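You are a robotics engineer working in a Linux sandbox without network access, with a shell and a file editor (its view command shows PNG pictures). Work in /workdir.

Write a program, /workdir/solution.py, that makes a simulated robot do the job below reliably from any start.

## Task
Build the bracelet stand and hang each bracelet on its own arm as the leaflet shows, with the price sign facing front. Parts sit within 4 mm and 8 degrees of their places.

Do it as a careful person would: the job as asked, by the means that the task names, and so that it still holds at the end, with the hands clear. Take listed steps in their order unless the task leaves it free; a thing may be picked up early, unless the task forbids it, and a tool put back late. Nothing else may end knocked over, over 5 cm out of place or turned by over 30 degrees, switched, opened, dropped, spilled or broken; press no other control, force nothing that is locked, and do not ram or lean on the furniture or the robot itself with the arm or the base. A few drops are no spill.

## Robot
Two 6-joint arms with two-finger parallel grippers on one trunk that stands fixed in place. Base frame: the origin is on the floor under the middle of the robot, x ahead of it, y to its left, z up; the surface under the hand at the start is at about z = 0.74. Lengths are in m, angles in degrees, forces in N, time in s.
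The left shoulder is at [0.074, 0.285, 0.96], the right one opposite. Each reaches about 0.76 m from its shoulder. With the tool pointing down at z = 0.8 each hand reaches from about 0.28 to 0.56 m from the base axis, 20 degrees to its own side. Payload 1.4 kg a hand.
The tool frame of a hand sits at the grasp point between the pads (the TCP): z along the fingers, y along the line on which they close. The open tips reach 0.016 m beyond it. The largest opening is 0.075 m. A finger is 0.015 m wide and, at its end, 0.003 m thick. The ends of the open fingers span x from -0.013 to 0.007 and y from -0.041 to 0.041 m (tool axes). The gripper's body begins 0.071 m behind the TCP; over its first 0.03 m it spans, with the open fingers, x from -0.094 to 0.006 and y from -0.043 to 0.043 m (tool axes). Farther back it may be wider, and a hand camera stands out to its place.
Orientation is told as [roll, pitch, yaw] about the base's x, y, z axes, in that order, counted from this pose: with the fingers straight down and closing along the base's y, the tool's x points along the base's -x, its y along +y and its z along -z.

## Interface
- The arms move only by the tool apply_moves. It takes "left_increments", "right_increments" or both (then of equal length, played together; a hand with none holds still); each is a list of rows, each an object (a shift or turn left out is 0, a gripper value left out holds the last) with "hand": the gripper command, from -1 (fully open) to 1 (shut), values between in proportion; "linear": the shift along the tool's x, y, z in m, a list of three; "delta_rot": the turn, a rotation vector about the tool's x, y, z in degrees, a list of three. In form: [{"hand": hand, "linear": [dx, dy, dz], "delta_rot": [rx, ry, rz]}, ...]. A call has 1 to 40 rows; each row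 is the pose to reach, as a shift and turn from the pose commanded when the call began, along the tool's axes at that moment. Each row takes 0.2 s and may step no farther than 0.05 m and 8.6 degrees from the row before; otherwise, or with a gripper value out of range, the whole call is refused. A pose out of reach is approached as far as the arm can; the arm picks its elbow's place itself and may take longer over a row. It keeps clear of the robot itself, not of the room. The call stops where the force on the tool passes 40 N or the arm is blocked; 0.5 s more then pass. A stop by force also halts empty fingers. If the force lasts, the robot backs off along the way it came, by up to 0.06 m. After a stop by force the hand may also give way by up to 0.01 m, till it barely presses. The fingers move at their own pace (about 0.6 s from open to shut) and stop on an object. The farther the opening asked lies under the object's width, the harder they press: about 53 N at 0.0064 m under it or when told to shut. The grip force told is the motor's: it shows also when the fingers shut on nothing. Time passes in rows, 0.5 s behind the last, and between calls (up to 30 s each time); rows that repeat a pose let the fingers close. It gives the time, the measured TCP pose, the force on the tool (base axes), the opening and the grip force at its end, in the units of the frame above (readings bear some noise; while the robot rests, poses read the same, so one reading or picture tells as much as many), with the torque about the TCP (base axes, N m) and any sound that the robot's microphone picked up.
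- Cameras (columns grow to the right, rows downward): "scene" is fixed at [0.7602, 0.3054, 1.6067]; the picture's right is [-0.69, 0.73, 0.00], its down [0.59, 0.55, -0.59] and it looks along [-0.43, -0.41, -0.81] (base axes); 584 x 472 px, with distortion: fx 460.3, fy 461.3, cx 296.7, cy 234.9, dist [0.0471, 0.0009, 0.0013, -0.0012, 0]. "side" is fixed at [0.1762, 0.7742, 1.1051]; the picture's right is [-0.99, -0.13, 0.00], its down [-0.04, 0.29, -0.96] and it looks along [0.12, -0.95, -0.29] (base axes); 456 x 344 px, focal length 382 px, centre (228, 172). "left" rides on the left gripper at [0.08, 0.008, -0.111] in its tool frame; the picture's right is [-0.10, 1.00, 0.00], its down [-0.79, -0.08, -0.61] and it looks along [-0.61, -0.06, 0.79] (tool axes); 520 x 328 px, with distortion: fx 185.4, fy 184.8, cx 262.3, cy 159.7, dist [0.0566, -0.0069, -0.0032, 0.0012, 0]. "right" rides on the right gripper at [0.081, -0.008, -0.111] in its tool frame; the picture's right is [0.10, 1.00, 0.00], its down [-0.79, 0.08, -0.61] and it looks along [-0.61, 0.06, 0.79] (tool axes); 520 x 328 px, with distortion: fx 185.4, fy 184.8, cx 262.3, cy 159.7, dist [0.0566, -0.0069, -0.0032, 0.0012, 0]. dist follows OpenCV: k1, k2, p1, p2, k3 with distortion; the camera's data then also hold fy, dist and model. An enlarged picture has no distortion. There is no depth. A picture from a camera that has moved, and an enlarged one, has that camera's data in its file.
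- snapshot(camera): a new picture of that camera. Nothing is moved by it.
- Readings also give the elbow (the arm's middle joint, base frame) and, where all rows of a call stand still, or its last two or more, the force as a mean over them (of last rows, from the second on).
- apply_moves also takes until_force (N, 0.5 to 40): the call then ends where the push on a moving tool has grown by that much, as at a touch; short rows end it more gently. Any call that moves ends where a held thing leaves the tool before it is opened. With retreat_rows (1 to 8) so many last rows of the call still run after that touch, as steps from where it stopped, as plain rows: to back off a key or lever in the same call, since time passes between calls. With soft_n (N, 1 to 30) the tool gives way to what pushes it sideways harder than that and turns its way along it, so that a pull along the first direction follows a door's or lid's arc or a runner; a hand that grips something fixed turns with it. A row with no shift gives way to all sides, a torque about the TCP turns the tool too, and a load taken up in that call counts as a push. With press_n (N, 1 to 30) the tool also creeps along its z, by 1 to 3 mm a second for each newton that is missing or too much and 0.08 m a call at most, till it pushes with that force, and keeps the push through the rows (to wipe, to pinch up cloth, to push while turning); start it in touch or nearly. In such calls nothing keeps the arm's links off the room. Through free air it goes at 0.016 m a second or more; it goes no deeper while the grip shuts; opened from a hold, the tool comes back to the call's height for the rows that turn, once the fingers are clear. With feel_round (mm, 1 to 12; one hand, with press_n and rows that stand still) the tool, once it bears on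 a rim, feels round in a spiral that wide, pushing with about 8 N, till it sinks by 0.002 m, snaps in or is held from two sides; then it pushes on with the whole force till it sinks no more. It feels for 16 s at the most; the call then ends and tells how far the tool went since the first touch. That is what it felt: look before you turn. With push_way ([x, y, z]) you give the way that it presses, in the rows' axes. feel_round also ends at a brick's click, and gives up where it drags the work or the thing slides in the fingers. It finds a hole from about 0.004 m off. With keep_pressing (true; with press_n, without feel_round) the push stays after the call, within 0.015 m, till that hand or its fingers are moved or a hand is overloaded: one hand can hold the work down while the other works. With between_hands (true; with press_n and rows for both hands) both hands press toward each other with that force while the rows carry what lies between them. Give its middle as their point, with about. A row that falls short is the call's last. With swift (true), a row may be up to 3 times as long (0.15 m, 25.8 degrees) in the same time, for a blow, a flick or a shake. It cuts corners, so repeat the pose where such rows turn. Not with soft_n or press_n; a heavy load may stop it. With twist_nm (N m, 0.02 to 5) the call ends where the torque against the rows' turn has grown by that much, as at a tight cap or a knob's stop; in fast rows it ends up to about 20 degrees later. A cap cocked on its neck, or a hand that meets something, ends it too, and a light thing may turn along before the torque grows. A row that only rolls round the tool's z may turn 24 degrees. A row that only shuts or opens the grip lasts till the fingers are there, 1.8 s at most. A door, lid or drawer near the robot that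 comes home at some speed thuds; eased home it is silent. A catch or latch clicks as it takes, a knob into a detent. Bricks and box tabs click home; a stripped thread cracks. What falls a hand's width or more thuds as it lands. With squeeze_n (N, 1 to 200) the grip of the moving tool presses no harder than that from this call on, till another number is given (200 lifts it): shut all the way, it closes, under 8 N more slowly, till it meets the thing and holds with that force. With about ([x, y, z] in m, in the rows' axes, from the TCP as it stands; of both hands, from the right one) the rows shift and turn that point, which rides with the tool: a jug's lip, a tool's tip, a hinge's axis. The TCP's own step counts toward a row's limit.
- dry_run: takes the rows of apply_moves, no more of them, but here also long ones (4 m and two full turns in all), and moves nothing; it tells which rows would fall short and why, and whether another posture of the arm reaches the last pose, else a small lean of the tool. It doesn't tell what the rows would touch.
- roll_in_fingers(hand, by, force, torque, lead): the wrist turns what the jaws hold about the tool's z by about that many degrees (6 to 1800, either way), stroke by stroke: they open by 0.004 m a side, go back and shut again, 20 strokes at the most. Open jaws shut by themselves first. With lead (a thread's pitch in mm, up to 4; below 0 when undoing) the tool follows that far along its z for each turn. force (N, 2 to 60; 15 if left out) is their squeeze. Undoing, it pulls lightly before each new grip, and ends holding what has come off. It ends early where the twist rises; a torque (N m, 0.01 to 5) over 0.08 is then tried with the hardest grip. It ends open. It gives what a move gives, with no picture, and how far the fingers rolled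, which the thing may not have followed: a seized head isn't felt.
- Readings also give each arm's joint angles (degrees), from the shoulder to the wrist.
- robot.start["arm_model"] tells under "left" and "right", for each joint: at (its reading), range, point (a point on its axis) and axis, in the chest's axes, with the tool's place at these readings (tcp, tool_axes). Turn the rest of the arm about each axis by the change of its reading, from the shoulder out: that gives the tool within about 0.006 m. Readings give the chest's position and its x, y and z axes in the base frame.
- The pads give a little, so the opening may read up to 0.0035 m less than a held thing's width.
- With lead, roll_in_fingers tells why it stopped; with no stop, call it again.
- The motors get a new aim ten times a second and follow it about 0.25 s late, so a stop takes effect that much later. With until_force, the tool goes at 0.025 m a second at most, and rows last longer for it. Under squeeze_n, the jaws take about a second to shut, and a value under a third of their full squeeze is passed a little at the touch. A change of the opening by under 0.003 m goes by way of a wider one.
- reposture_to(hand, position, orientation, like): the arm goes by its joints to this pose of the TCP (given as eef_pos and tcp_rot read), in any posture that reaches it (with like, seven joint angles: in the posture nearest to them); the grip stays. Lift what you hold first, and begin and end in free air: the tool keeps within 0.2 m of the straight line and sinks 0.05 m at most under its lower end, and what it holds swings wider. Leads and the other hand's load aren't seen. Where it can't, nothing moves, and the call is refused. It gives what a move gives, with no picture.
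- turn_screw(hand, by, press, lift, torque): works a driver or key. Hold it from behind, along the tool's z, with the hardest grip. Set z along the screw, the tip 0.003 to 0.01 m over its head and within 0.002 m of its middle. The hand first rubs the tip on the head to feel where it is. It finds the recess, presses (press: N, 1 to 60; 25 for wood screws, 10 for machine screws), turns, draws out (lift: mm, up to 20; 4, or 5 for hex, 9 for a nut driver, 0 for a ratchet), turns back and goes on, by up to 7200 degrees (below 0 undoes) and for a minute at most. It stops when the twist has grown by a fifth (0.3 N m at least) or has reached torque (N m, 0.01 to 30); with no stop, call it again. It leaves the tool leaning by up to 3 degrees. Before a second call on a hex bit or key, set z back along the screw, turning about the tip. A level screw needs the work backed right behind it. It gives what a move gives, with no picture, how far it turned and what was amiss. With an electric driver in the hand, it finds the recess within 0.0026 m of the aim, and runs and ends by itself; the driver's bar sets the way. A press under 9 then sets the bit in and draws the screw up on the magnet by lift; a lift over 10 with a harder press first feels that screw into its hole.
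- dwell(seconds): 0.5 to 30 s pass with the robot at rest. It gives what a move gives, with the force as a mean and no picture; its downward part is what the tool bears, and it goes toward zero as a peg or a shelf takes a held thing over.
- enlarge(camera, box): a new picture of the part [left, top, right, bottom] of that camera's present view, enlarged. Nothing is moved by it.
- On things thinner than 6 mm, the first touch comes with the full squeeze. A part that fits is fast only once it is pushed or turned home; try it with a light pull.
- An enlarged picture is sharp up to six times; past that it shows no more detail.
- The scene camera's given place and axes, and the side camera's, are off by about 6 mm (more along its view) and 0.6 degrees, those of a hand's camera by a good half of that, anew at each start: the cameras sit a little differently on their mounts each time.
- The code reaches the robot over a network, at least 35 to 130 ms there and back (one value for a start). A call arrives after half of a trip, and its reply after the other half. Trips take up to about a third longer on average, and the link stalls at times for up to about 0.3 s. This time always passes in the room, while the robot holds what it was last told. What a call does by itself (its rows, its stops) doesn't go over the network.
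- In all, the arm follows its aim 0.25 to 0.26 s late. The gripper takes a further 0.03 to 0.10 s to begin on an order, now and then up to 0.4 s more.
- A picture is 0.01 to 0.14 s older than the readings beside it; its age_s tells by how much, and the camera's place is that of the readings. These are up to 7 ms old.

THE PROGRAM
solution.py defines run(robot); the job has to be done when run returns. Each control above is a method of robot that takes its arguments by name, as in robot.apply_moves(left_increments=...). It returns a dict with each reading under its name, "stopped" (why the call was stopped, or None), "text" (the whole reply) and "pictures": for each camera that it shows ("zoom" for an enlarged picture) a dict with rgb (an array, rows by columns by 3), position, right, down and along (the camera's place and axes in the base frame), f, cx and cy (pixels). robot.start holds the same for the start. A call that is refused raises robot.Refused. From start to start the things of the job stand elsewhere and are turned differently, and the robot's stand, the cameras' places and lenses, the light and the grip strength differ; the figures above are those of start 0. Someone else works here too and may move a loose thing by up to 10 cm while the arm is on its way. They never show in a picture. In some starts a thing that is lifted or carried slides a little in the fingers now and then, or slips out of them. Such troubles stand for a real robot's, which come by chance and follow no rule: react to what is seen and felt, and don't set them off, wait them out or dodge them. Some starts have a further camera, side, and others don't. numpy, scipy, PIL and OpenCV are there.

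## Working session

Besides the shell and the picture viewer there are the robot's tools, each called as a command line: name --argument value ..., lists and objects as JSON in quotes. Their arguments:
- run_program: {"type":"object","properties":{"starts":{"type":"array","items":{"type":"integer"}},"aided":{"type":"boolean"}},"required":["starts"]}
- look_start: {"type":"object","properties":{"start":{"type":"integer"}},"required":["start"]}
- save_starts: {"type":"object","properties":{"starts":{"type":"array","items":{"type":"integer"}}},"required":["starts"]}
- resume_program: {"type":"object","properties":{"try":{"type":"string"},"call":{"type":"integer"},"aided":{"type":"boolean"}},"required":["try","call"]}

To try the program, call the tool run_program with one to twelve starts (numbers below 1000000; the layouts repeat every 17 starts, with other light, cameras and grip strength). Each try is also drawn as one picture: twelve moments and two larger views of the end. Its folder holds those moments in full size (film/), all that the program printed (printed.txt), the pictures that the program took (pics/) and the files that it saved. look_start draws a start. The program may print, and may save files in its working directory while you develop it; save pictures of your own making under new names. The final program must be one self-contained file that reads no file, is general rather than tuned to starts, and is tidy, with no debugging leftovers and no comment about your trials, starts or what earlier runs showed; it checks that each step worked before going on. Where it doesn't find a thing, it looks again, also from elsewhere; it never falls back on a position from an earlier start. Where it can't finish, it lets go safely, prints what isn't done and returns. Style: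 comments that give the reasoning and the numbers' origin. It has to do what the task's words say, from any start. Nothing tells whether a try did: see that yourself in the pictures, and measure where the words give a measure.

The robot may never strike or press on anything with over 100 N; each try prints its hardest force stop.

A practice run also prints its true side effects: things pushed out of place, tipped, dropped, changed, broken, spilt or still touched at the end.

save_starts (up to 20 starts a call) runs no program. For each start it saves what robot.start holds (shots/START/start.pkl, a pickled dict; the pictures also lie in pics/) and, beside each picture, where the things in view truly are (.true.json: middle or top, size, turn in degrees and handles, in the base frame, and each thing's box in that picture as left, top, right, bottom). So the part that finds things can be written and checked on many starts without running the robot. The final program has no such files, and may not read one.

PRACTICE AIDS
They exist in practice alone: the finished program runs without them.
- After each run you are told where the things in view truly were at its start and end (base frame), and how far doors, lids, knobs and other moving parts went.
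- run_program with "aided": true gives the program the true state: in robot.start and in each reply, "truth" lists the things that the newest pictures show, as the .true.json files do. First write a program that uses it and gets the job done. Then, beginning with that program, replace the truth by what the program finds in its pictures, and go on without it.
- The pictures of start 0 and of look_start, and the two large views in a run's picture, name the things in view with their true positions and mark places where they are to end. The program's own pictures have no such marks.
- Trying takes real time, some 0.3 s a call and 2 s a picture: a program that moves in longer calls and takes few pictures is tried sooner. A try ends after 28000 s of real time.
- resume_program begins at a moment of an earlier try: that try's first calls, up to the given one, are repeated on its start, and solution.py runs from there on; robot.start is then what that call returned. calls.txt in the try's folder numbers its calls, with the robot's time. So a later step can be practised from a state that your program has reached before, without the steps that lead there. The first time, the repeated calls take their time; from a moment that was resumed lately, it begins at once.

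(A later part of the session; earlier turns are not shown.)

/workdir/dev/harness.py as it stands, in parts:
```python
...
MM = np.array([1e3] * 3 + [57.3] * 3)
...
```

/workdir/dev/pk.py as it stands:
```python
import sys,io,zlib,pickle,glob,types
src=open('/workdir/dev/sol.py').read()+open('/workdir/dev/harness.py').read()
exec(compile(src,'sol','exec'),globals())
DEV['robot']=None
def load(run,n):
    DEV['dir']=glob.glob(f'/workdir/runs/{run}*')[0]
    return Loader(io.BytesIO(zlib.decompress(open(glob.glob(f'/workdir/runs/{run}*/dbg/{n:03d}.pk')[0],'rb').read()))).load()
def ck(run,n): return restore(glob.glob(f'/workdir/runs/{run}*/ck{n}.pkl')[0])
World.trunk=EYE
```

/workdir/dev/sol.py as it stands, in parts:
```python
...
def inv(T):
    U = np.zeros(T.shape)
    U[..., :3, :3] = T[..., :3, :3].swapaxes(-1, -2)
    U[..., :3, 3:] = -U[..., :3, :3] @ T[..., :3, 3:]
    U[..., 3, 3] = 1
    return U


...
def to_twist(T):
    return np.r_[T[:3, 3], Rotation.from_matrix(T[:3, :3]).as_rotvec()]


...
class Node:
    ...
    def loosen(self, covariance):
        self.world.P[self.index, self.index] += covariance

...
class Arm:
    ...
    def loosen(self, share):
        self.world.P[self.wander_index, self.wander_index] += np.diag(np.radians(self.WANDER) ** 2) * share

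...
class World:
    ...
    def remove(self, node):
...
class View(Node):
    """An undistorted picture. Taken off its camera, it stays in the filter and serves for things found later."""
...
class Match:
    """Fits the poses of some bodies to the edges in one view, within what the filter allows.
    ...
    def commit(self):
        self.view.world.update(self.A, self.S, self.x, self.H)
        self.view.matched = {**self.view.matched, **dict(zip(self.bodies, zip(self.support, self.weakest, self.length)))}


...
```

View /workdir/v/a.png

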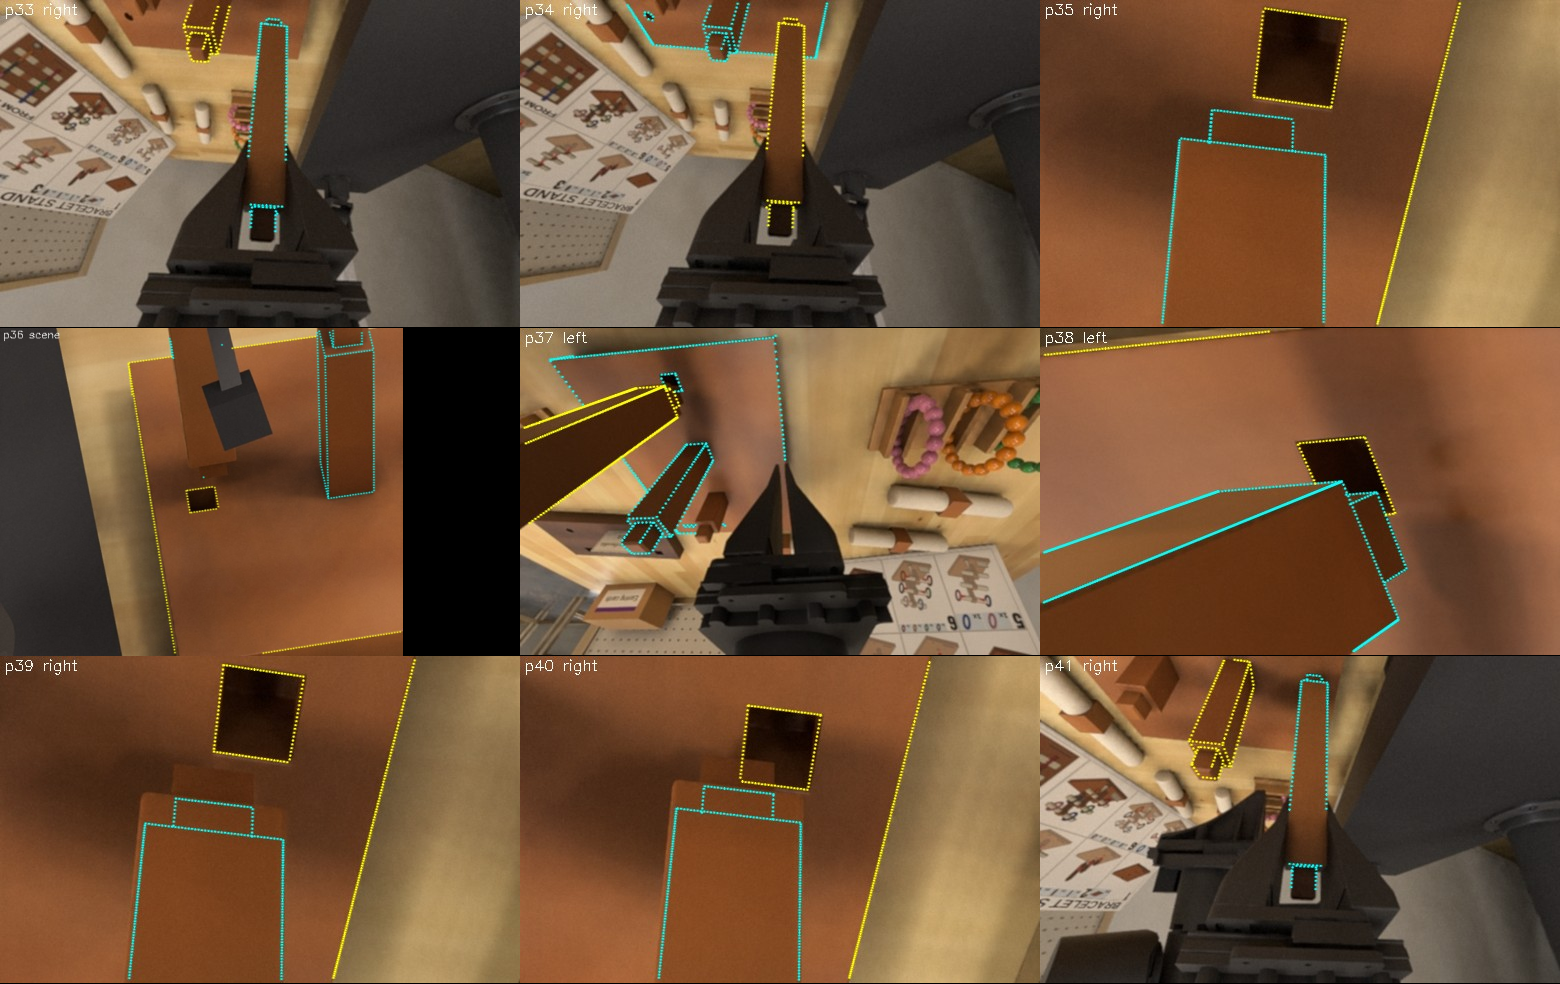

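```bash
cd /workdir/dev; ls ../runs/042_start166/pics | awk -F_ '$1>=136 && $1<=150' | tr '\n' ' '; cat > t69.py <<'E'
from pk import *
import json
from PIL import Image
run='042_start166'; d=f'/workdir/runs/{run}/pics/'
def pic(n):
    p=json.load(open(d+f'{n:03d}_zoom.json')); p['rgb']=np.array(Image.open(d+f'{n:03d}_zoom.png').convert('RGB')); return p
for n in range(138,150):
    if os.path.exists(d+f'{n:03d}_zoom.json'): print(n,round(pic(n)['f']),end='; ')
print()
byf={round(pic(n)['f']):n for n in range(138,150) if os.path.exists(d+f'{n:03d}_zoom.json')}
for hs,ls in ((25,0),(0,25),(25,25),(4,4)):
    view,bodies,extras,shifted=load(run,44); W=view.world; W.remove(view); part,base=bodies; R=part.parent; L=R.other
    w0=R.wander.copy(),L.wander.copy(); part.loosen(part.give*0.1); R.loosen(hs); L.loosen(ls); p0=part.local
    print('loosen',hs,ls,'q',R.q,L.q)
    for name,f in (('right',878),('left',885),('right',871),('scene',3828),('left',885)):
        v=View(W,name,pic(byf[f])); m=Match(v,[part,base]+list(extras),12); m.commit(); W.remove(v)
        print('  ',name,'q',m.quality*100,'chi %.0f'%(m.x@m.prior@m.x),'part',to_twist(inv(p0)@part.local)*MM,'dR',(R.wander-w0[0]),'dL',L.wander-w0[1],'tip',(inv(base.pose)@part.pose)[:3,3]*1e3)
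E
export OMP_NUM_THREADS=1 OPENBLAS_NUM_THREADS=1; python t69.py
```

```text
136_zoom.json 136_zoom.png 138_zoom.json 138_zoom.png 142_zoom.json 142_zoom.png 143_zoom.json 143_zoom.png 147_zoom.json 147_zoom.png 148_zoom.json 148_zoom.png 150_zoom.json 150_zoom.png 138 234; 142 191; 143 195; 147 195; 148 191; 
loosen 25 0 q [ 47.3 -11.9 129.3  40.5 -19.5 -36.1] [-46.7  28.   97.8  51.9  -1.3 -43.2]Traceback (most recent call last):
  File "/workdir/dev/t69.py", line 16, in <module>
    v=View(W,name,pic(byf[f])); m=Match(v,[part,base]+list(extras),12); m.commit(); W.remove(v)
                      ~~~^^^
KeyError: 878
```

```bash
cd /workdir; ls; ls dev; wc -l src/*; cat dev/build.py; cat dev/mk.sh
```

```text
__pycache__
data
dev
pics
runs
shots
solution.py
src
src_026
src_027
src_031
src_033
src_036
src_038
src_039
src_041
src_042
start0
v
__pycache__
build.py
col.pkl
dbg.py
dims.py
dm.py
ed.py
err14.pkl
exp1.py
exp10.py
exp11.py
exp12.py
exp13.py
exp2.py
exp3.py
exp4.py
exp5.py
exp6.py
exp7.py
exp8.py
exp9.py
fake.py
feas.py
harness.py
ins.py
kin.py
lg.sh
mk.sh
mon.sh
mont.py
old_h_job.txt
p1.py
pk.py
sol.py
t1.py
t10.py
t11.py
t12.py
t13.py
t14.py
t15.py
t16.py
t17.py
t18.py
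t19.py
t2.py
t20.py
t21.py
t22.py
t23.py
t24.py
t25.py
t26.py
t27.py
t28.py
t29.py
t3.py
t30.py
t31.py
t32.py
t33.py
t34.py
t35.py
t36.py
t37.py
t38.py
t39.py
t4.py
t40.py
t41.py
t42.py
t43.py
t44.py
t45.py
t46.py
t47.py
t48.py
t5.py
t50.py
t51.py
t52.py
t53.py
t54.py
t55.py
t56.py
t57.py
t58.py
t59.py
t6.py
t60.py
t61.py
t62.py
t63.py
t64.py
t65.py
t66.py
t67.py
t68.py
t69.py
t7.py
t8.py
t9.py
truths.py
vis.py
   225 src/a_geometry.py
   334 src/b_shapes.py
   549 src/c_world.py
   223 src/d_finding.py
   296 src/e_moving.py
   142 src/f_looking.py
   279 src/g_planning.py
   402 src/h_skills.py
   312 src/i_job.py
  2762 total
import glob,sys
def build(out='/workdir/dev/sol.py',upto='z'):
    s=''.join(open(f).read() for f in sorted(glob.glob('/workdir/src/[a-z]_*.py')) if f.split('/')[-1][0]<=upto)
    open(out,'w').write(s)
if __name__=='__main__': build(*sys.argv[1:])
#!/bin/bash
# usage: mk.sh exp   -> solution.py = src + harness + exp
cd /workdir; python dev/build.py; cat dev/sol.py dev/harness.py dev/$1.py > solution.py; python -m py_compile solution.py
```

```bash
cd /workdir; cat src/f_looking.py
```

```text
# -------------------------------------------------------------------------------------------- looking

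def raw_pixels(lens, camera, points):
    """Where points fall in a camera's plain picture, and whether they are within it."""
    c = apply(inv(camera), points)
    flat = c[:, :2] / np.maximum(c[:, 2:], 1e-3)
    k1, k2 = lens.get("dist", (0, 0))[:2]
    r2 = np.minimum((flat ** 2).sum(1, keepdims=True), 3)
    u = flat * (1 + k1 * r2 + k2 * r2 ** 2) * lens["f"] + [lens["cx"], lens["cy"]]
    return u, ((u > 4) & (u < np.array(lens["rgb"].shape[1::-1]) - 5)).all(1)


def unhidden(eye, points, things):
    free = np.ones(len(points), bool)
    for shape, T in things:
        back = inv(T)
        free &= ~shape.hides(apply(back, points), apply(back, [eye])[0], -0.001)
    return free


def share_seen(world, name, points, *without):
    """The share of some points that a camera sees, were it not for the bodies named."""
    camera = world.cameras[name].pose
    things = [(b.shape, b.pose) for b in world.bodies if b not in without]
    things += [(Balls(arm.balls(), RADII), EYE) for arm in world.arms]
    return np.mean(raw_pixels(world.lenses[name], camera, points)[1] & unhidden(camera[:3, 3], points, things))


def picture(world, name, points=None):
    """A new view of all that a camera sees, or an enlarged one of some points."""
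    lens = world.lenses[name]
    size = np.array(lens["rgb"].shape[1::-1])
    low, high = 0 * size, size
    if points is not None:
        u = np.clip(raw_pixels(lens, world.cameras[name].pose, points)[0], 0, size)
        # Enlarging gains detail up to six times.
        span = size * np.clip(((np.ptp(u, axis=0) + 8) / size).max(), 1 / 6, 1)
        low = np.clip((u.max(0) + u.min(0) - span) / 2, 0, size - span)
        high = low + span
    reply = world.call("enlarge", camera=name, box=[int(round(x)) for x in (*low, *high)])
    return View(world, name, reply["pictures"]["zoom"])


def cube(pose, half):
    return apply(pose, np.array(rectangle(2, 2, -1) + rectangle(2, 2, 1)) * half)


def hull_of(body, margin=0.012):
    return cube(body.pose @ at(*body.shape.middle), np.ptp(body.shape.corners, axis=0) / 2 + margin)


def in_hand(local, shift, degrees):
    """Covariance of a held part, in its own axes, from standard deviations in the tool's."""
    A = adjoint(inv(local))
    return A @ spread(shift, degrees) @ A.T


def neighbours(world, centre, *without):
    near = [(b.shape.distance(apply(inv(b.pose), [centre]))[0], b) for b in world.bodies
            if b.kind not in FIXTURES + ("slot",) and b not in without]
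    return [b for distance, b in sorted(near, key=lambda n: n[0])[:6] if distance < 0.1]


def second_fit(view, body, shifted):
    """Matches a body that fits poorly; if shifted, also as if it, what bears it or the looking arm had moved."""
    world = view.world
    # What is joined to it must fit as well. Where that has been seen in its place, only the body can have moved.
    kin = [b for b in world.bodies if b is not body and b.root is body.root and in_sight(view, b) > 3]
    steady = any(view.matched.get(b, (0, 0, 0))[2] > 30 for b in kin)
    bodies = [body] + [b for b in kin if not steady and b.kind not in BRACELETS][:4]
    tries = 12 if body.kind in BRACELETS else 4
    best = Match(view, bodies, tries)
    for size in (0.3, 1) * (shifted and not (body.kind in BRACELETS and edge_on(view, body))):
        if best.quality[0] < 0.72:
            before, node = world.snapshot(), body
            while isinstance(node, Body) and (node is body or not steady):
                node.loosen(node.give * size ** 2)
                node = node.parent
            for arm in {body.root.parent, view.parent.parent} - {None}:
                arm.loosen(4 * size ** 2)
            match = Match(view, bodies, int(5 * tries * size))
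            if (match.quality[0] > max(best.quality[0] + 0.12, 0.72) and match.score > best.score + 0.03
                    and match.length[0] > 0.6 * best.length[0]):
                best = match
            else:
                world.restore(before)
    # A poor match may bear out a place, but not move it far: it may have caught on a neighbour's edge.
    good = best.support[0] > 0.58 and best.weakest[0] > 0.25 and (best.quality[0] > 0.72 or norm(best.x[:3]) < 0.003)
    if good:
        best.commit()
    return bool(good)


def fit(view, bodies, extras=(), shifted=True):
    """Matches bodies, and extras where they fit. Tells for each body: True, False, or None if it is unseen."""
    verdict, together = dict.fromkeys(bodies), [*bodies, *extras]
    while together:
        match = Match(view, together, 4)
        seen = [b for b, length in zip(together, match.length) if length >= 8]
        good = [b for b, quality in zip(together, match.quality) if quality > (0.8 if b in bodies else 0.7)]
        verdict.update({b: b in good for b, length in zip(together, match.length) if length >= 16 and b in bodies})
        if good == seen:
            match.commit()
            break
        together = good
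    return {b: second_fit(view, b, shifted) if seen is False else seen for b, seen in verdict.items()}


def look(world, name, bodies, points, enlarged=True, shifted=True):
    """Takes a picture and matches the bodies named, along with what else stands about the points."""
    view = picture(world, name, points if enlarged else None)
    verdict = fit(view, bodies, neighbours(world, points.mean(0), *bodies), shifted)
    world.remove(view)
    return verdict


def go_and_see(hand, points, *without, across=np.zeros((3, 1)), floor=TABLE):
    """Brings the hand's camera to where it sees the points, best at right angles to the columns of across."""
    world, n, centre = hand.world, 1500, points.mean(0)
    mount = world.cameras[hand.name].local
    # The upper third of the picture is free of the fingers.
    rays = np.c_[uniform(-0.6, 0.6, n), uniform(-0.6, -0.25, n), np.ones(n)]
    ranges = uniform(0.17, 0.42, n)
    spots = apply(mount, rays / norm(rays, axis=1)[:, None] * ranges[:, None])
    poses = tool(*centre, uniform(-180, 180, n), uniform(0, 80, n)) @ rz(uniform(-100, 100, n)) @ at(*-spots.T)
    q, eyes = inverse(hand.side, poses), (poses @ mount)[:, :3, 3]
    costs = 8 * ranges + norm((q - hand.angles) * hand.LEVER, axis=1) + uniform(0, 0.3, n)
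    costs += 3 * norm((eyes - centre) / ranges[:, None] @ across, axis=1)
    order = np.flatnonzero((hand.headroom(q) > 4) & (poses[:, 2, 3] > floor + 0.04))
    order = order[np.argsort(costs[order])][:300]
    obstacles = hand.obstacles()
    things = hand.obstacles(*without)
    order = order[hand.room(q[order], obstacles) > 0.025] if len(order) else order
    for i in sorted(order[:80], key=lambda i: costs[i] - 4 * unhidden(eyes[i], points, things).mean())[:3]:
        try:
            hand.travel(poses[i])
            return True
        except Trouble:
            pass
    return False
```

```bash
cd /workdir; cat src/a_geometry.py src/b_shapes.py
```

```text
"""Builds the bracelet stand and hangs the bracelets as its leaflet shows.

The arms know their own place only to some millimetres and degrees, and the joints of the stand leave
0.3 mm of play a side, so everything is done by sight:
  * One Kalman filter holds the poses of all things, the arms' joint errors and the cameras' mounts.
    Every picture corrects it by matching the edges of the things' known shapes.
  * A planner samples grasps that suit both the picking and the placing, and passes a part from hand
    to hand where no single grasp does.
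  * The motion layer takes the joints' friction out of small moves.
Lengths are in metres and angles in degrees; only twists (shift, turn) hold radians.
"""
from collections import Counter, namedtuple
from contextlib import suppress
from functools import cached_property
from itertools import islice

import cv2
import numpy as np
from scipy.linalg import eigh
from scipy.ndimage import gaussian_filter1d, maximum_filter
from scipy.spatial import ConvexHull
from scipy.spatial.distance import cdist
from scipy.spatial.transform import Rotation

TABLE = 0.74
EYE, UP = np.eye(4), np.array([0, 0, 1.0])
RANDOM = np.random.default_rng(0)
norm, uniform, choice = np.linalg.norm, RANDOM.uniform, RANDOM.choice


class Trouble(Exception):
    """A step did not work. The job looks at how things stand and tries again."""


class Missing(Trouble):
    """A thing may not be where it was thought to be."""

    def __init__(self, body, why="is not in its place"):
        super().__init__(f"the {body.kind} {why}")
        self.body = body


# ---------------------------------------------------------------------------------------------- poses
# A pose is a 4x4 matrix. These helpers also take arrays and then give stacks of poses.

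def at(x=0.0, y=0.0, z=0.0):
    x, y, z = np.broadcast_arrays(x, y, z)
    T = np.empty(x.shape + (4, 4))
    T[...] = EYE
    T[..., 0, 3], T[..., 1, 3], T[..., 2, 3] = x, y, z
    return T


def turn(axis, degrees):
    a = np.radians(degrees)
    i, j = (axis + 1) % 3, (axis + 2) % 3
    T = at(np.zeros(np.shape(a)))
    T[..., i, i] = T[..., j, j] = np.cos(a)
    T[..., j, i] = np.sin(a)
    T[..., i, j] = -np.sin(a)
    return T


def rx(degrees):
    return turn(0, degrees)


def ry(degrees):
    return turn(1, degrees)


def rz(degrees):
    return turn(2, degrees)


def inv(T):
    U = np.zeros(T.shape)
    U[..., :3, :3] = T[..., :3, :3].swapaxes(-1, -2)
    U[..., :3, 3:] = -U[..., :3, :3] @ T[..., :3, 3:]
    U[..., 3, 3] = 1
    return U


def apply(T, points):
    return np.asarray(points) @ T[..., :3, :3].swapaxes(-1, -2) + T[..., None, :3, 3]


def chain(*sets):
    """All products of one pose from each set."""
    out = EYE[None]
    for s in sets:
        out = (out[:, None] @ np.reshape(s, (1, -1, 4, 4))).reshape(-1, 4, 4)
    return out


def from_twist(v):
    T = at(*v[:3])
    T[:3, :3] = cv2.Rodrigues(np.array(v[3:], float))[0]
    return T


def to_twist(T):
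    return np.r_[T[:3, 3], Rotation.from_matrix(T[:3, :3]).as_rotvec()]


def adjoint(T):
    """Carries a twist from the axes of T into those of its parent."""
    A = np.zeros((6, 6))
    A[:3, :3] = A[3:, 3:] = T[:3, :3]
    A[:3, 3:] = np.cross(T[:3, 3], T[:3, :3].T).T
    return A


def gap(A, B):
    """Distance and angle between two poses."""
    cos = ((A[..., :3, :3] * B[..., :3, :3]).sum((-1, -2)) - 1) / 2
    return norm(A[..., :3, 3] - B[..., :3, 3], axis=-1), np.degrees(np.arccos(np.clip(cos, -1, 1)))


def line(A, B, step):
    """Poses along the straight way from A (left out) to B."""
    v = to_twist(inv(A) @ B)
    n = int(max(norm(v[:3]), 0.2 * norm(v[3:])) / step) + 1
    return np.array([A @ from_twist(v * i / n) for i in range(1, n + 1)])


def spread(shift, degrees):
    """Covariance of a twist; each argument is one standard deviation or three."""
    return np.diag(np.r_[shift * np.ones(3), np.radians(degrees) * np.ones(3)] ** 2)


DOWN = ry(180)


def tool(x, y, z, yaw=0.0, tilt=0.0):
    """Tool pose with the fingers tilted from straight down toward the heading yaw."""
    return at(x, y, z) @ rz(yaw) @ ry(-np.asarray(tilt)) @ DOWN


# ----------------------------------------------------------------------------------------- kinematics
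# Link lengths and ranges are those of robot.start["arm_model"]. The joints are yaw, shoulder, elbow,
# wrist pitch, wrist swing and roll, counted alike for both arms.

SIDES = {"left": 1, "right": -1}
UPPER_ARM, FOREARM, FOREARM_BEND = 0.264, np.hypot(0.245, 0.06), np.degrees(np.arctan2(0.06, 0.245))
WRIST, TCP = 0.074, np.array([0.044, 0.0, 0.1663])
# The ends of the ranges are kept 3 degrees off, the elbow from its stretched position and the swing from
# the wrist's singular one.
LOW = np.array([-115, -86, 27, -85, -76, -115.0])
HIGH = np.array([115, 115, 172, 85, 76, 115.0])
# How much farther the motors may be aimed.
LEEWAY = np.array([20, 1.5, 10, 2.5, 10, 2.5])
JOINT_AXES = np.array([[0, 0, 1], [0, 1, 0], [0, 1, 0], [0, 1, 0], [-1, 0, 0], [0, 0, -1.0]])


def links(side, q):
    """The frames behind each of the six joints, and the tool's."""
    q = np.moveaxis(q, -1, 0)
    frames = [at(0.06, 0.3 * side, 0.96) @ rz(q[0])]
    for step in (at(0.02) @ ry(q[1]), at(z=UPPER_ARM) @ ry(q[2] - 90), at(0.245, 0, 0.06) @ ry(q[3] - 90),
                 at(z=-WRIST) @ rx(-q[4]), rz(-q[5]), DOWN @ at(*TCP)):
        frames.append(frames[-1] @ step)
    return frames


def forward(side, q):
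    return links(side, q)[-1]


def inverse(side, T):
    """Joint angles for tool poses; NaN where a pose is too far."""
    R = T[..., :3, :3]
    w = T[..., :3, 3] - R @ TCP - [0.06, 0.3 * side, 0.96]
    yaw = np.arctan2(w[..., 1], w[..., 0])
    outward = np.stack([np.cos(yaw), np.sin(yaw), 0 * yaw], -1)
    across = np.stack([-np.sin(yaw), np.cos(yaw), 0 * yaw], -1)
    tilt = np.arctan2((R[..., 2] * outward).sum(-1), -R[..., 2, 2])
    swing = -np.arcsin(np.clip((R[..., 2] * across).sum(-1), -1, 1))
    roll = np.arctan2((R[..., 0] * across).sum(-1), (R[..., 1] * across).sum(-1))
    r = np.hypot(w[..., 0], w[..., 1]) - 0.02 - WRIST * np.sin(tilt)
    h = w[..., 2] + WRIST * np.cos(tilt)
    cos = (r * r + h * h - UPPER_ARM ** 2 - FOREARM ** 2) / (2 * UPPER_ARM * FOREARM)
    bend = np.arccos(np.where(abs(cos) <= 1, cos, np.nan))
    shoulder = np.arctan2(r, h) - np.arctan2(FOREARM * np.sin(bend), UPPER_ARM + FOREARM * cos)
    elbow = bend + np.radians(FOREARM_BEND)
    return np.degrees(np.stack([yaw, shoulder, elbow, np.pi - tilt - shoulder - elbow, swing, roll], -1))


def jacobian(side, q):
    """Twists of the six joints in the base frame, per radian, as columns."""
    frames = np.array(links(side, q)[:6])
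    axes = (frames[:, :3, :3] @ JOINT_AXES[..., None])[..., 0]
    return np.c_[np.cross(frames[:, :3, 3], axes), axes].T


# Balls (x, y, z, radius) that fill the arm, by link. The sizes were measured in pictures of the robot.
ARM_BALLS = {
    1: [(0, 0, z, 0.042) for z in (0.07, 0.12, 0.17, 0.22)],
    2: [(0, 0, 0, 0.048), (0.05, 0, 0.05, 0.042), (0.1, 0, 0.06, 0.038), (0.15, 0, 0.06, 0.038),
        (0.2, 0, 0.06, 0.038), (0.245, 0, 0.06, 0.044), (0.065, 0, 0.014, 0.036), (0.125, 0, 0.03, 0.034),
        (0.185, 0, 0.045, 0.034)],
    3: [(0.04, 0, -0.03, 0.04), (0.05, 0, -0.074, 0.034), (0.078, 0, -0.074, 0.036), (0, 0, -0.074, 0.034)],
    6: [(-0.044, 0, -0.11, 0.033), (-0.044, 0, -0.14, 0.033), (-0.08, 0, -0.098, 0.02),  # motors
        (0.088, 0, -0.121, 0.027), (0.05, 0, -0.126, 0.014), (0.025, 0, -0.128, 0.013),  # camera and its rod
        (0.0, 0, -0.13, 0.013)]
       + [(x, y, -0.077, 0.016) for x in (-0.082, -0.057, -0.032, -0.007) for y in (-0.03, 0, 0.03)]
       + [(x, 0, -0.066, 0.011) for x in (-0.036, -0.02, -0.004)],
}
# A finger is a triangular plate that thickens toward its root; y counts outward from its pad.
FINGER_BALLS = np.array([(x, y, z, r) for z, y, r, xs in (
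    (0.0135, 0.001, 0.0027, (-0.002, 0.0045)), (0.007, 0.002, 0.004, (-0.009, -0.003, 0.0032)),
    (-0.001, 0.004, 0.005, (-0.016, -0.007, 0.002)), (-0.011, 0.007, 0.007, (-0.024, -0.012, 0.0)),
    (-0.024, 0.010, 0.0095, (-0.038, -0.02, -0.003)), (-0.04, 0.014, 0.012, (-0.062, -0.044, -0.025, -0.006)),
    (-0.06, 0.02, 0.017, (-0.047, -0.028, -0.009)), (-0.056, 0.014, 0.013, (-0.091, -0.07))) for x in xs])
RADII = np.r_[[b[3] for balls in ARM_BALLS.values() for b in balls], FINGER_BALLS[:, 3], FINGER_BALLS[:, 3]]
FINGERS = slice(-2 * len(FINGER_BALLS), None)
HAND = slice(FINGERS.start - len(ARM_BALLS[6]), None)
PALM = slice(HAND.start, FINGERS.start)
FULL_OPEN = 0.075


def arm_balls(side, q, opening):
    frames = links(side, q)
    fingers = [apply(frames[6] @ at(y=s * opening / 2), FINGER_BALLS[:, :3] * [1, s, 1]) for s in (1, -1)]
    return np.concatenate([apply(frames[k], np.array(b)[:, :3]) for k, b in ARM_BALLS.items()] + fingers, -2)


# --------------------------------------------------------------------------------------------- shapes

class Solid:
    """A convex piece of a thing. For collisions it counts as its box, or as a drum about an axis."""

    def __init__(self, corners, paint=None, axis=None):
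        self.corners = V = np.asarray(corners, float)
        self.paint, self.axis, self.pieces = paint, axis, [V]
        self.middle, self.half = (V.max(0) + V.min(0)) / 2, (V.max(0) - V.min(0)) / 2
        hull = ConvexHull(V)
        normals = hull.equations[:, :3]
        edges = np.array([(face[k - 1], face[k - 2], f, g) for f, face in enumerate(hull.simplices)
                          for k, g in enumerate(hull.neighbors[f]) if g > f and normals[f] @ normals[g] < 1 - 1e-7])
        self.edges = np.stack([V[edges[:, 0]], V[edges[:, 1]], np.tile(V.mean(0), (len(edges), 1))], 1)
        self.normals = normals[edges[:, 2:]]
        self.crease = self.normals.prod(1).sum(1) < 0.5
        self.planes = np.unique(hull.equations.round(7), axis=0)

    def keep_edges(self, keep):
        self.edges, self.normals, self.crease = self.edges[keep], self.normals[keep], self.crease[keep]

    def interior(self):
        """Random points well inside."""
        points = RANDOM.dirichlet(np.full(len(self.corners), 1.5 / len(self.corners)), 600) @ self.corners
        depth = -(points @ self.planes[:, :3].T + self.planes[:, 3]).max(1)
        return points[depth > min(0.0045, depth.max() / 2)]

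    def outline(self, eye):
        """The edges that show from the eye: the silhouette and the sharp creases."""
        facing = ((eye - self.edges[:, :1]) * self.normals).sum(2) > 0
        return self.edges[(facing[:, 0] != facing[:, 1]) | (self.crease & facing[:, 0])]

    def hides(self, points, eye, grow):
        depth = points @ self.planes[:, :3].T + self.planes[:, 3] - grow
        slope = (eye - points) @ self.planes[:, :3].T
        cross = -depth / np.where(slope == 0, 1e-12, slope)
        return np.where(slope < 0, cross, 0).max(1) < np.where(slope >= 0, cross, 1).min(1)

    def distance(self, points):
        d = abs(points - self.middle)
        if self.axis is None:
            d -= self.half
        else:
            a = self.axis
            d = np.stack([np.hypot(d[:, a - 1], d[:, a - 2]) - self.half[a - 1], d[:, a] - self.half[a]], 1)
        return norm(np.maximum(d, 0), axis=1) + np.minimum(d.max(1), 0)


def behind_balls(points, eye, centres, radii):
    """Whether a ball lies between each point and the eye."""
    rays, centres = points - eye, centres - eye
    lengths = norm(rays, axis=1, keepdims=True)
    along = (rays / lengths) @ centres.T
    chord = radii ** 2 - (centres ** 2).sum(1) + along ** 2
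    return ((chord > 0) & (along > 0) & (along - np.sqrt(abs(chord)) < lengths)).any(1)


class Beads:
    """A bracelet: a ring of beads about the y axis."""
    COUNT, CIRCLE, BEAD = 17, 0.0332, 0.0058

    def __init__(self, paint, margin=0.0):
        self.paint, self.margin = paint, margin
        self.centres = (ry(np.arange(self.COUNT) * 360 / self.COUNT) @ at(z=self.CIRCLE))[:, :3, 3]
        self.corners = np.vstack([self.centres * (1 + self.BEAD / self.CIRCLE) + [0, s * self.BEAD, 0] for s in (-1, 1)])
        self.pieces = self.centres[:, None] + self.BEAD * np.vstack([np.eye(3), -np.eye(3)])

    def interior(self):
        return self.centres

    def outline(self, eye):
        u = np.cross(eye - self.centres, [0.3, 0.5, 0.8])
        v = np.cross(eye - self.centres, u)
        a = np.linspace(0, 2 * np.pi, 25)[:, None, None]
        rim = self.centres + self.BEAD * (np.cos(a) * u / norm(u, axis=1)[:, None]
                                          + np.sin(a) * v / norm(v, axis=1)[:, None])
        edges = np.stack([rim[:-1], rim[1:], 0 * rim[1:] + self.centres], 2).reshape(-1, 3, 3)
        # One bead hardly shows against another.
        return edges[~self.hides(2 * edges[:, 0] - eye, eye, -0.0002)]

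    def hides(self, points, eye, grow):
        return behind_balls(points, eye, self.centres, self.BEAD + grow)

    def distance(self, points):
        return np.hypot(np.hypot(points[:, 0], points[:, 2]) - self.CIRCLE, points[:, 1]) - self.BEAD - self.margin


def rectangle(width, depth, z, x=0.0, y=0.0):
    return [(x + i * width / 2, y + j * depth / 2, z) for i, j in ((1, 1), (-1, 1), (-1, -1), (1, -1))]


def circle(radius, z, x=0.0, y=0.0):
    a = np.arange(28) * 2 * np.pi / 28
    return list(zip(x + 1.004 * radius * np.cos(a), y + 1.004 * radius * np.sin(a), z + 0 * a))


def box(width, depth, bottom, top, paint=None, x=0.0, y=0.0):
    return Solid(rectangle(width, depth, bottom, x, y) + rectangle(width, depth, top, x, y), paint)


def lathed(profile, paint, axis=2):
    return Solid(np.roll(sum((circle(r, z) for r, z in profile), []), axis - 2, 1), paint, axis)


class Shape:
    """What a kind of thing looks like, how it may lie and, for a part, how it can be held.

    marks: outlines of holes, counter-clockwise seen from outside.
    rests: its poses on a level surface, the one in which it is laid out first.
    turns: the turns that leave it the same.
    balls: (x, y, z, radius) that fill it, to keep it clear of things while it is carried.
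    draw: a function that draws random grasps as families of (hand poses, width, costs).
    weight: in N, as the arm's sag tells it.
    """

    def __init__(self, solids, marks=(), rests=(EYE,), turns=(EYE,), balls=(), draw=None, weight=0.1):
        self.solids, self.rests, self.turns, self.weight = solids, np.array(rests), np.array(turns), weight
        self.marks, self.balls, self.draw = [np.array(m) for m in marks], np.array(balls), draw
        self.corners = np.vstack([s.corners for s in solids])
        self.middle = (self.corners.max(0) + self.corners.min(0)) / 2
        self.radius = norm(self.corners - self.middle, axis=1).max()

    def outline(self, eye):
        """Rows of (start, end, a point inside) for the edges that may show from the eye."""
        edges = [s.outline(eye) for s in self.solids]
        edges += [np.stack([m, np.roll(m, 1, 0), 0 * m + m.mean(0)], 1) for m in self.marks
                  if np.cross(m[1] - m[0], m[2] - m[1]) @ (eye - m[0]) > 0]
        return np.vstack(edges)

    def hides(self, points, eye, grow=-2e-4):
        """Whether the shape, grown by so much, lies between each point and the eye."""
        hidden = np.zeros(len(points), bool)
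        radius = self.radius + abs(grow)
        near = np.flatnonzero(behind_balls(points, eye, self.middle[None], radius) | (norm(eye - self.middle) < radius))
        for solid in self.solids if len(near) else ():
            hidden[near] |= solid.hides(points[near], eye, grow)
        return hidden

    def distance(self, points):
        return np.min([s.distance(points.reshape(-1, 3)) for s in self.solids], 0).reshape(points.shape[:-1])

    @cached_property
    def spots(self):
        """Some twenty points (paint, place) spread through the shape."""
        spots = [(s.paint, p) for s in self.solids for p in s.interior()]
        places, chosen = np.array([p for _, p in spots]), [0]
        while len(chosen) < 20:
            chosen.append(cdist(places, places[chosen]).min(1).argmax())
        return [spots[i] for i in chosen]

    def grasps(self, count):
        """Random grasps (hand poses in the part's frame, widths, costs) that keep the part off the palm."""
        families = self.draw(count)
        poses = np.vstack([f[0] for f in families])
        widths, costs = (np.concatenate([f[k] * np.ones(len(f[0])) for f in families]) for k in (1, 2))
        palm = np.array(ARM_BALLS[6])
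        free = (self.distance(apply(poses, palm[:, :3])) - palm[:, 3]).min(1) > 0.006
        return poses[free], widths[free], costs[free]


TIP = 0.016


def pinch(T, depth=0.009):
    """Grasps that close along the y of T on its origin, the tips reaching depth past it along -z."""
    return T @ DOWN @ at(0.001, 0, depth - TIP)


def around(step):
    return np.arange(-180.0, 180, step)


# All sizes below were measured by fitting the shapes to enlarged pictures.
TENON, BASE_TOP, BAR_HALF = 0.018, 0.026, 0.0165
SIDES_OF_BAR = rx([0, 90, 180, 270])


def post_shape(length):
    def tenon(end, inward):
        return Solid(rectangle(0.011, 0.011, end) + rectangle(0.014, 0.014, end + inward * 0.0015)
                     + rectangle(0.014, 0.014, end + inward * TENON), "wood")

    def draw(n):
        spot = at(z=uniform(0.029, length - 0.029, n))
        return [(pinch(spot @ rz(choice(around(90), n)) @ ry(uniform(-180, 180, n)), 0.011), 0.024, 0.0)]

    return Shape([box(0.0236, 0.0236, TENON, length - TENON, "wood"), tenon(0, 1), tenon(length, -1)],
                 rests=[EYE, at(-length / 2, 0, 0.012) @ ry(90)],
                 turns=chain([EYE, at(z=length) @ rx(180)], rz(around(90))), draw=draw, weight=5.6 * (length - 0.023),
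                 balls=[(0, 0, z, 0.015) for z in np.linspace(0.012, length - 0.012, int(length / 0.015))])


def bar_shape():
    def draw(n):
        # The block's flat sides set the bar straight in the hand and take a push best; the farther out on
        # an arm, the more easily the bar pivots between the pads.
        m = n // 4
        on_block = pinch(at(z=0.002) @ rz(choice([0, 180], m)) @ ry(uniform(-50, 50, m) + choice([0, 0, 180], m)))
        x, depth = uniform(0.026, 0.075, n) * choice([-1, 1], n), uniform(0.003, 0.01, n)
        on_arm = pinch(at(x) @ rx(uniform(-1, 1, n) * choice([60, 180], n)) @ rz(choice([0, 180], n))
                       @ ry(uniform(-70, 70, n)), depth)
        # The finger's plate must not reach over the block, which stands out from the linen.
        corners = apply(inv(on_arm) @ at(np.sign(x) * 0.014), [(0, y, z) for y in (-0.0165, 0.0165)
                                                                 for z in (-0.0165, 0.0165)])
        ok = ~((corners[..., 0] < 0.009) & (corners[..., 2] < 0.018)
               & (corners[..., 0] > corners[..., 2] - 0.023)).any(1)
        return [(on_block, 0.033, 0.0), (on_arm[ok], 0.031, (0.4 + 15 * abs(x) + 0.003 / depth)[ok])]

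    arms = [lathed([(0.0155, s * 0.014), (0.0155, s * 0.083), (0.0146, s * 0.0851), (0.0125, s * 0.086)], "linen", 0)
            for s in (-1, 1)]
    return Shape([box(0.028, 0.033, -BAR_HALF, BAR_HALF, "wood")] + arms,
                 rests=[at(z=BAR_HALF)], turns=rz([0, 180]), draw=draw, weight=0.7,
                 balls=[(x, 0, 0, 0.018) for x in np.linspace(-0.074, 0.074, 11)] + [(0, 0, 0, 0.023)])


def cone_shape():
    def draw(n):
        # The collar gives the pads a line to bear on, the taper hardly more than a point.
        def at_height(z):
            return pinch(at(z=z) @ rz(uniform(-180, 180, n // 2)) @ ry(uniform(-140, 140, n // 2)))
        z = uniform(0.038, 0.06, n // 2)
        return [(at_height(0.0245), 0.028, 0.0), (at_height(z), 0.035 - 0.33 * z, 30 * z)]

    return Shape([lathed([(0.014, 0.012), (0.014, 0.024)], "wood"),
                  lathed([(0.0125, 0.024), (0.0047, 0.0705), (0.0035, 0.0717)], "linen"),
                  lathed([(0.004, 0), (0.005, 0.001), (0.005, 0.012)], "wood")],
                 rests=[EYE, at(-0.03, 0, 0.0185) @ ry(101)], turns=rz(around(12)), draw=draw,
                 balls=[(0, 0, z, r) for z, r in ((0.005, 0.006), (0.019, 0.015), (0.036, 0.012), (0.05, 0.009),
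                                                   (0.064, 0.008))])


def sign_shape():
    def draw(n):
        # Held by its faces only, since a card buckles when squeezed edge to edge.
        x = uniform(-0.027, 0.027, n)
        spot = at(x, 0, uniform(0.025, 0.041, n)) @ rz(choice([0, 180], n))
        return [(pinch(spot @ ry(uniform(-180, 180, n))), 0.003, 25 * abs(x))]

    return Shape([box(0.07, 0.003, 0, 0.05, "linen")], draw=draw,
                 rests=[EYE, at(0, -0.025, 0.0015) @ rx(-90), at(0, 0.025, 0.0015) @ rx(90)],
                 balls=[(x, 0, z, 0.007) for x in np.linspace(-0.03, 0.03, 6) for z in np.linspace(0.005, 0.045, 4)])


def bracelet_shape(colour):
    beads = Beads(colour)
    steps = around(360 / Beads.COUNT)

    def draw(n):
        # Two neighbouring beads are pinched. The more nearly that is along the ring's axis, the more of the
        # hole is left to the bar; a ring that lies flat is pinched across, and only just past the beads' middle.
        between = ry(choice(steps, n) + 180 / Beads.COUNT) @ at(z=Beads.CIRCLE)
        lean, roll = uniform(-55, 55, n), uniform(-1, 1, n) * choice([0, 40, 60, 110], n)
        poses = pinch(between @ rx(roll) @ rz(choice([0, 180], n)) @ ry(lean), np.where(abs(roll) < 60, 0.007, 0.004))
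        fingers = [apply(poses @ at(y=s * Beads.BEAD), FINGER_BALLS[:, :3] * [1, s, 1]).reshape(-1, 3) for s in (1, -1)]
        ok = np.min([beads.distance(f).reshape(n, -1) - FINGER_BALLS[:, 3] for f in fingers], (0, 2)) > -0.0025
        return [(poses[ok], 0.011, ((lean / 50) ** 2 + (roll / 50) ** 2)[ok])]

    return Shape([beads], rests=[at(z=0.046), at(z=Beads.BEAD) @ rx(90)], turns=chain(rz([0, 180]), ry(steps)),
                 balls=np.c_[beads.centres, np.full(Beads.COUNT, 0.006)], draw=draw, weight=0.35)


# The stand's frame has its front toward -y, so +x is the right in the leaflet's pictures.
POSTS = {"short post": (0.0895, -0.046), "medium post": (0.1445, 0.029), "tall post": (0.1995, 0.104)}
CONE_HOLE, SIGN_SLOT, SIGN_DEPTH = (0.055, -0.109), (-0.045, -0.109), 0.01
# The rack's holes, as the poses of what stands in them.
RACK_SEATS = {"cone": [at(0.065, -0.068, 0.012)], "sign": [at(-0.04, -0.068, 0.024 - SIGN_DEPTH)],
              **{post: at([-0.07, 0, 0.07], 0, 0.024 - TENON) for post in POSTS}}
# Where the leaflet hangs each bracelet, in the order of its steps 5 and 6: post and place along the bar.
BRACELETS = {"pink": ("tall post", 0.052), "blue": ("tall post", -0.052),
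             "black": ("medium post", 0.052), "green": ("medium post", -0.052),
             "orange": ("short post", 0.052), "red": ("short post", -0.052)}

FINGERTIP = Solid([(x, y, 0.0155) for x in (0.0059, -0.0051) for y in (0, 0.003)]
                  + [(0.0049, 0, -0.0165), (-0.0321, 0, -0.0165), (0.0049, 0.0095, -0.0165)])
FINGERTIP.crease[:] = False

# Where the base meets the table its edges are lost in shadow, so they are not matched.
SLAB = box(0.2, 0.26, 0, BASE_TOP, "wood")
SLAB.keep_edges(SLAB.edges[:, :2, 2].max(1) > 0)

SHAPES = {name: post_shape(length) for name, (length, _) in POSTS.items()}
SHAPES.update({colour: bracelet_shape(colour) for colour in BRACELETS})
SHAPES.update(
    bar=bar_shape(), cone=cone_shape(), sign=sign_shape(),
    base=Shape([SLAB],
               [rectangle(0.0146, 0.0146, BASE_TOP, 0, y) for _, y in POSTS.values()]
               + [circle(0.0054, BASE_TOP, *CONE_HOLE), rectangle(0.0712, 0.0042, BASE_TOP, *SIGN_SLOT)]),
    rack=Shape([box(0.22, 0.117, 0, 0.024, "dark", y=-0.033)],
               [rectangle(0.015, 0.015, 0.024), circle(0.0055, 0.024, 0.065, -0.068)]),
    # The part of a holder that one bracelet stands in.
    slot=Shape([box(0.072, 0.05, 0, 0.006, "tray")]
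               + [box(0.072, 0.0037, 0.006, 0.029, "tray", y=y) for y in (-0.0085, 0.0085)]),
    halo=Shape([Beads(None, 0.005)]),
    carton=Shape([box(0.1, 0.175, 0, 0.09, "tray")]),
    # The leaflet is an A3 sheet that leans back from its lower edge.
    leaflet=Shape([Solid(apply(ry(-60), rectangle(0.297, 0.42, 0, 0.152) + rectangle(0.297, 0.42, -0.002, 0.152)),
                         "linen")]),
    fingertip=Shape([FINGERTIP]),
    # A finger and the palm, in the tool's frame, with the finger's pad at y = 0.
    finger=Shape([FINGERTIP,
                  Solid([(x, y, z) for z, back, thick in ((-0.016, -0.034, 0.012), (-0.055, -0.1, 0.03))
                         for x in (0.007, back) for y in (0, thick)]),
                  box(0.051, 0.075, -0.072, -0.057, x=-0.02, y=-0.003)]),
    palm=Shape([box(0.1, 0.086, -0.087, -0.068, x=-0.044), box(0.06, 0.06, -0.2, -0.087, x=-0.044)]),
    # The robot's own crossbar and mast.
    trunk=Shape([box(0.234, 0.9, 0.805, 0.868, x=0.042), box(0.07, 0.07, 0.868, 1.8, x=-0.047)]
                + [box(0.08, 0.08, 0.868, 0.93, x=0.06, y=y) for y in (-0.3, 0.3)]))


def clearance(points, radii, obstacles, floor=TABLE, far=0.03):
    """Least gap, up to far, between each set of balls and the floor or any (shape, pose) obstacle."""
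    room = np.minimum(points[..., 2] - floor - radii, far)
    low, high = points.min((0, 1)), points.max((0, 1))
    for shape, T in obstacles:
        middle = T[:3, :3] @ shape.middle + T[:3, 3]
        if norm(middle - np.clip(middle, low, high)) > shape.radius + 0.05 + far:
            continue
        offset = points - middle
        near = np.einsum("ijk,ijk->ij", offset, offset) < (shape.radius + far + radii) ** 2
        if near.any():
            gaps = shape.distance(apply(inv(T), points[near])) - np.broadcast_to(radii, near.shape)[near]
            room[near] = np.minimum(room[near], gaps)
    return room.min(1)


def arm_room(points, obstacles, floor=TABLE):
    """Least gap that the balls of an arm keep from the obstacles, and its hand from its own upper arm."""
    elbow = points[:, 4:5]
    down = (points[:, :1] - elbow) / norm(points[:, :1] - elbow, axis=2, keepdims=True)
    offset = points[:, HAND] - elbow
    offset -= np.clip((offset * down).sum(2, keepdims=True), 0, UPPER_ARM) * down
    return np.minimum(clearance(points, RADII, obstacles, floor), (norm(offset, axis=2) - RADII[HAND]).min(1) - RADII[0])
```

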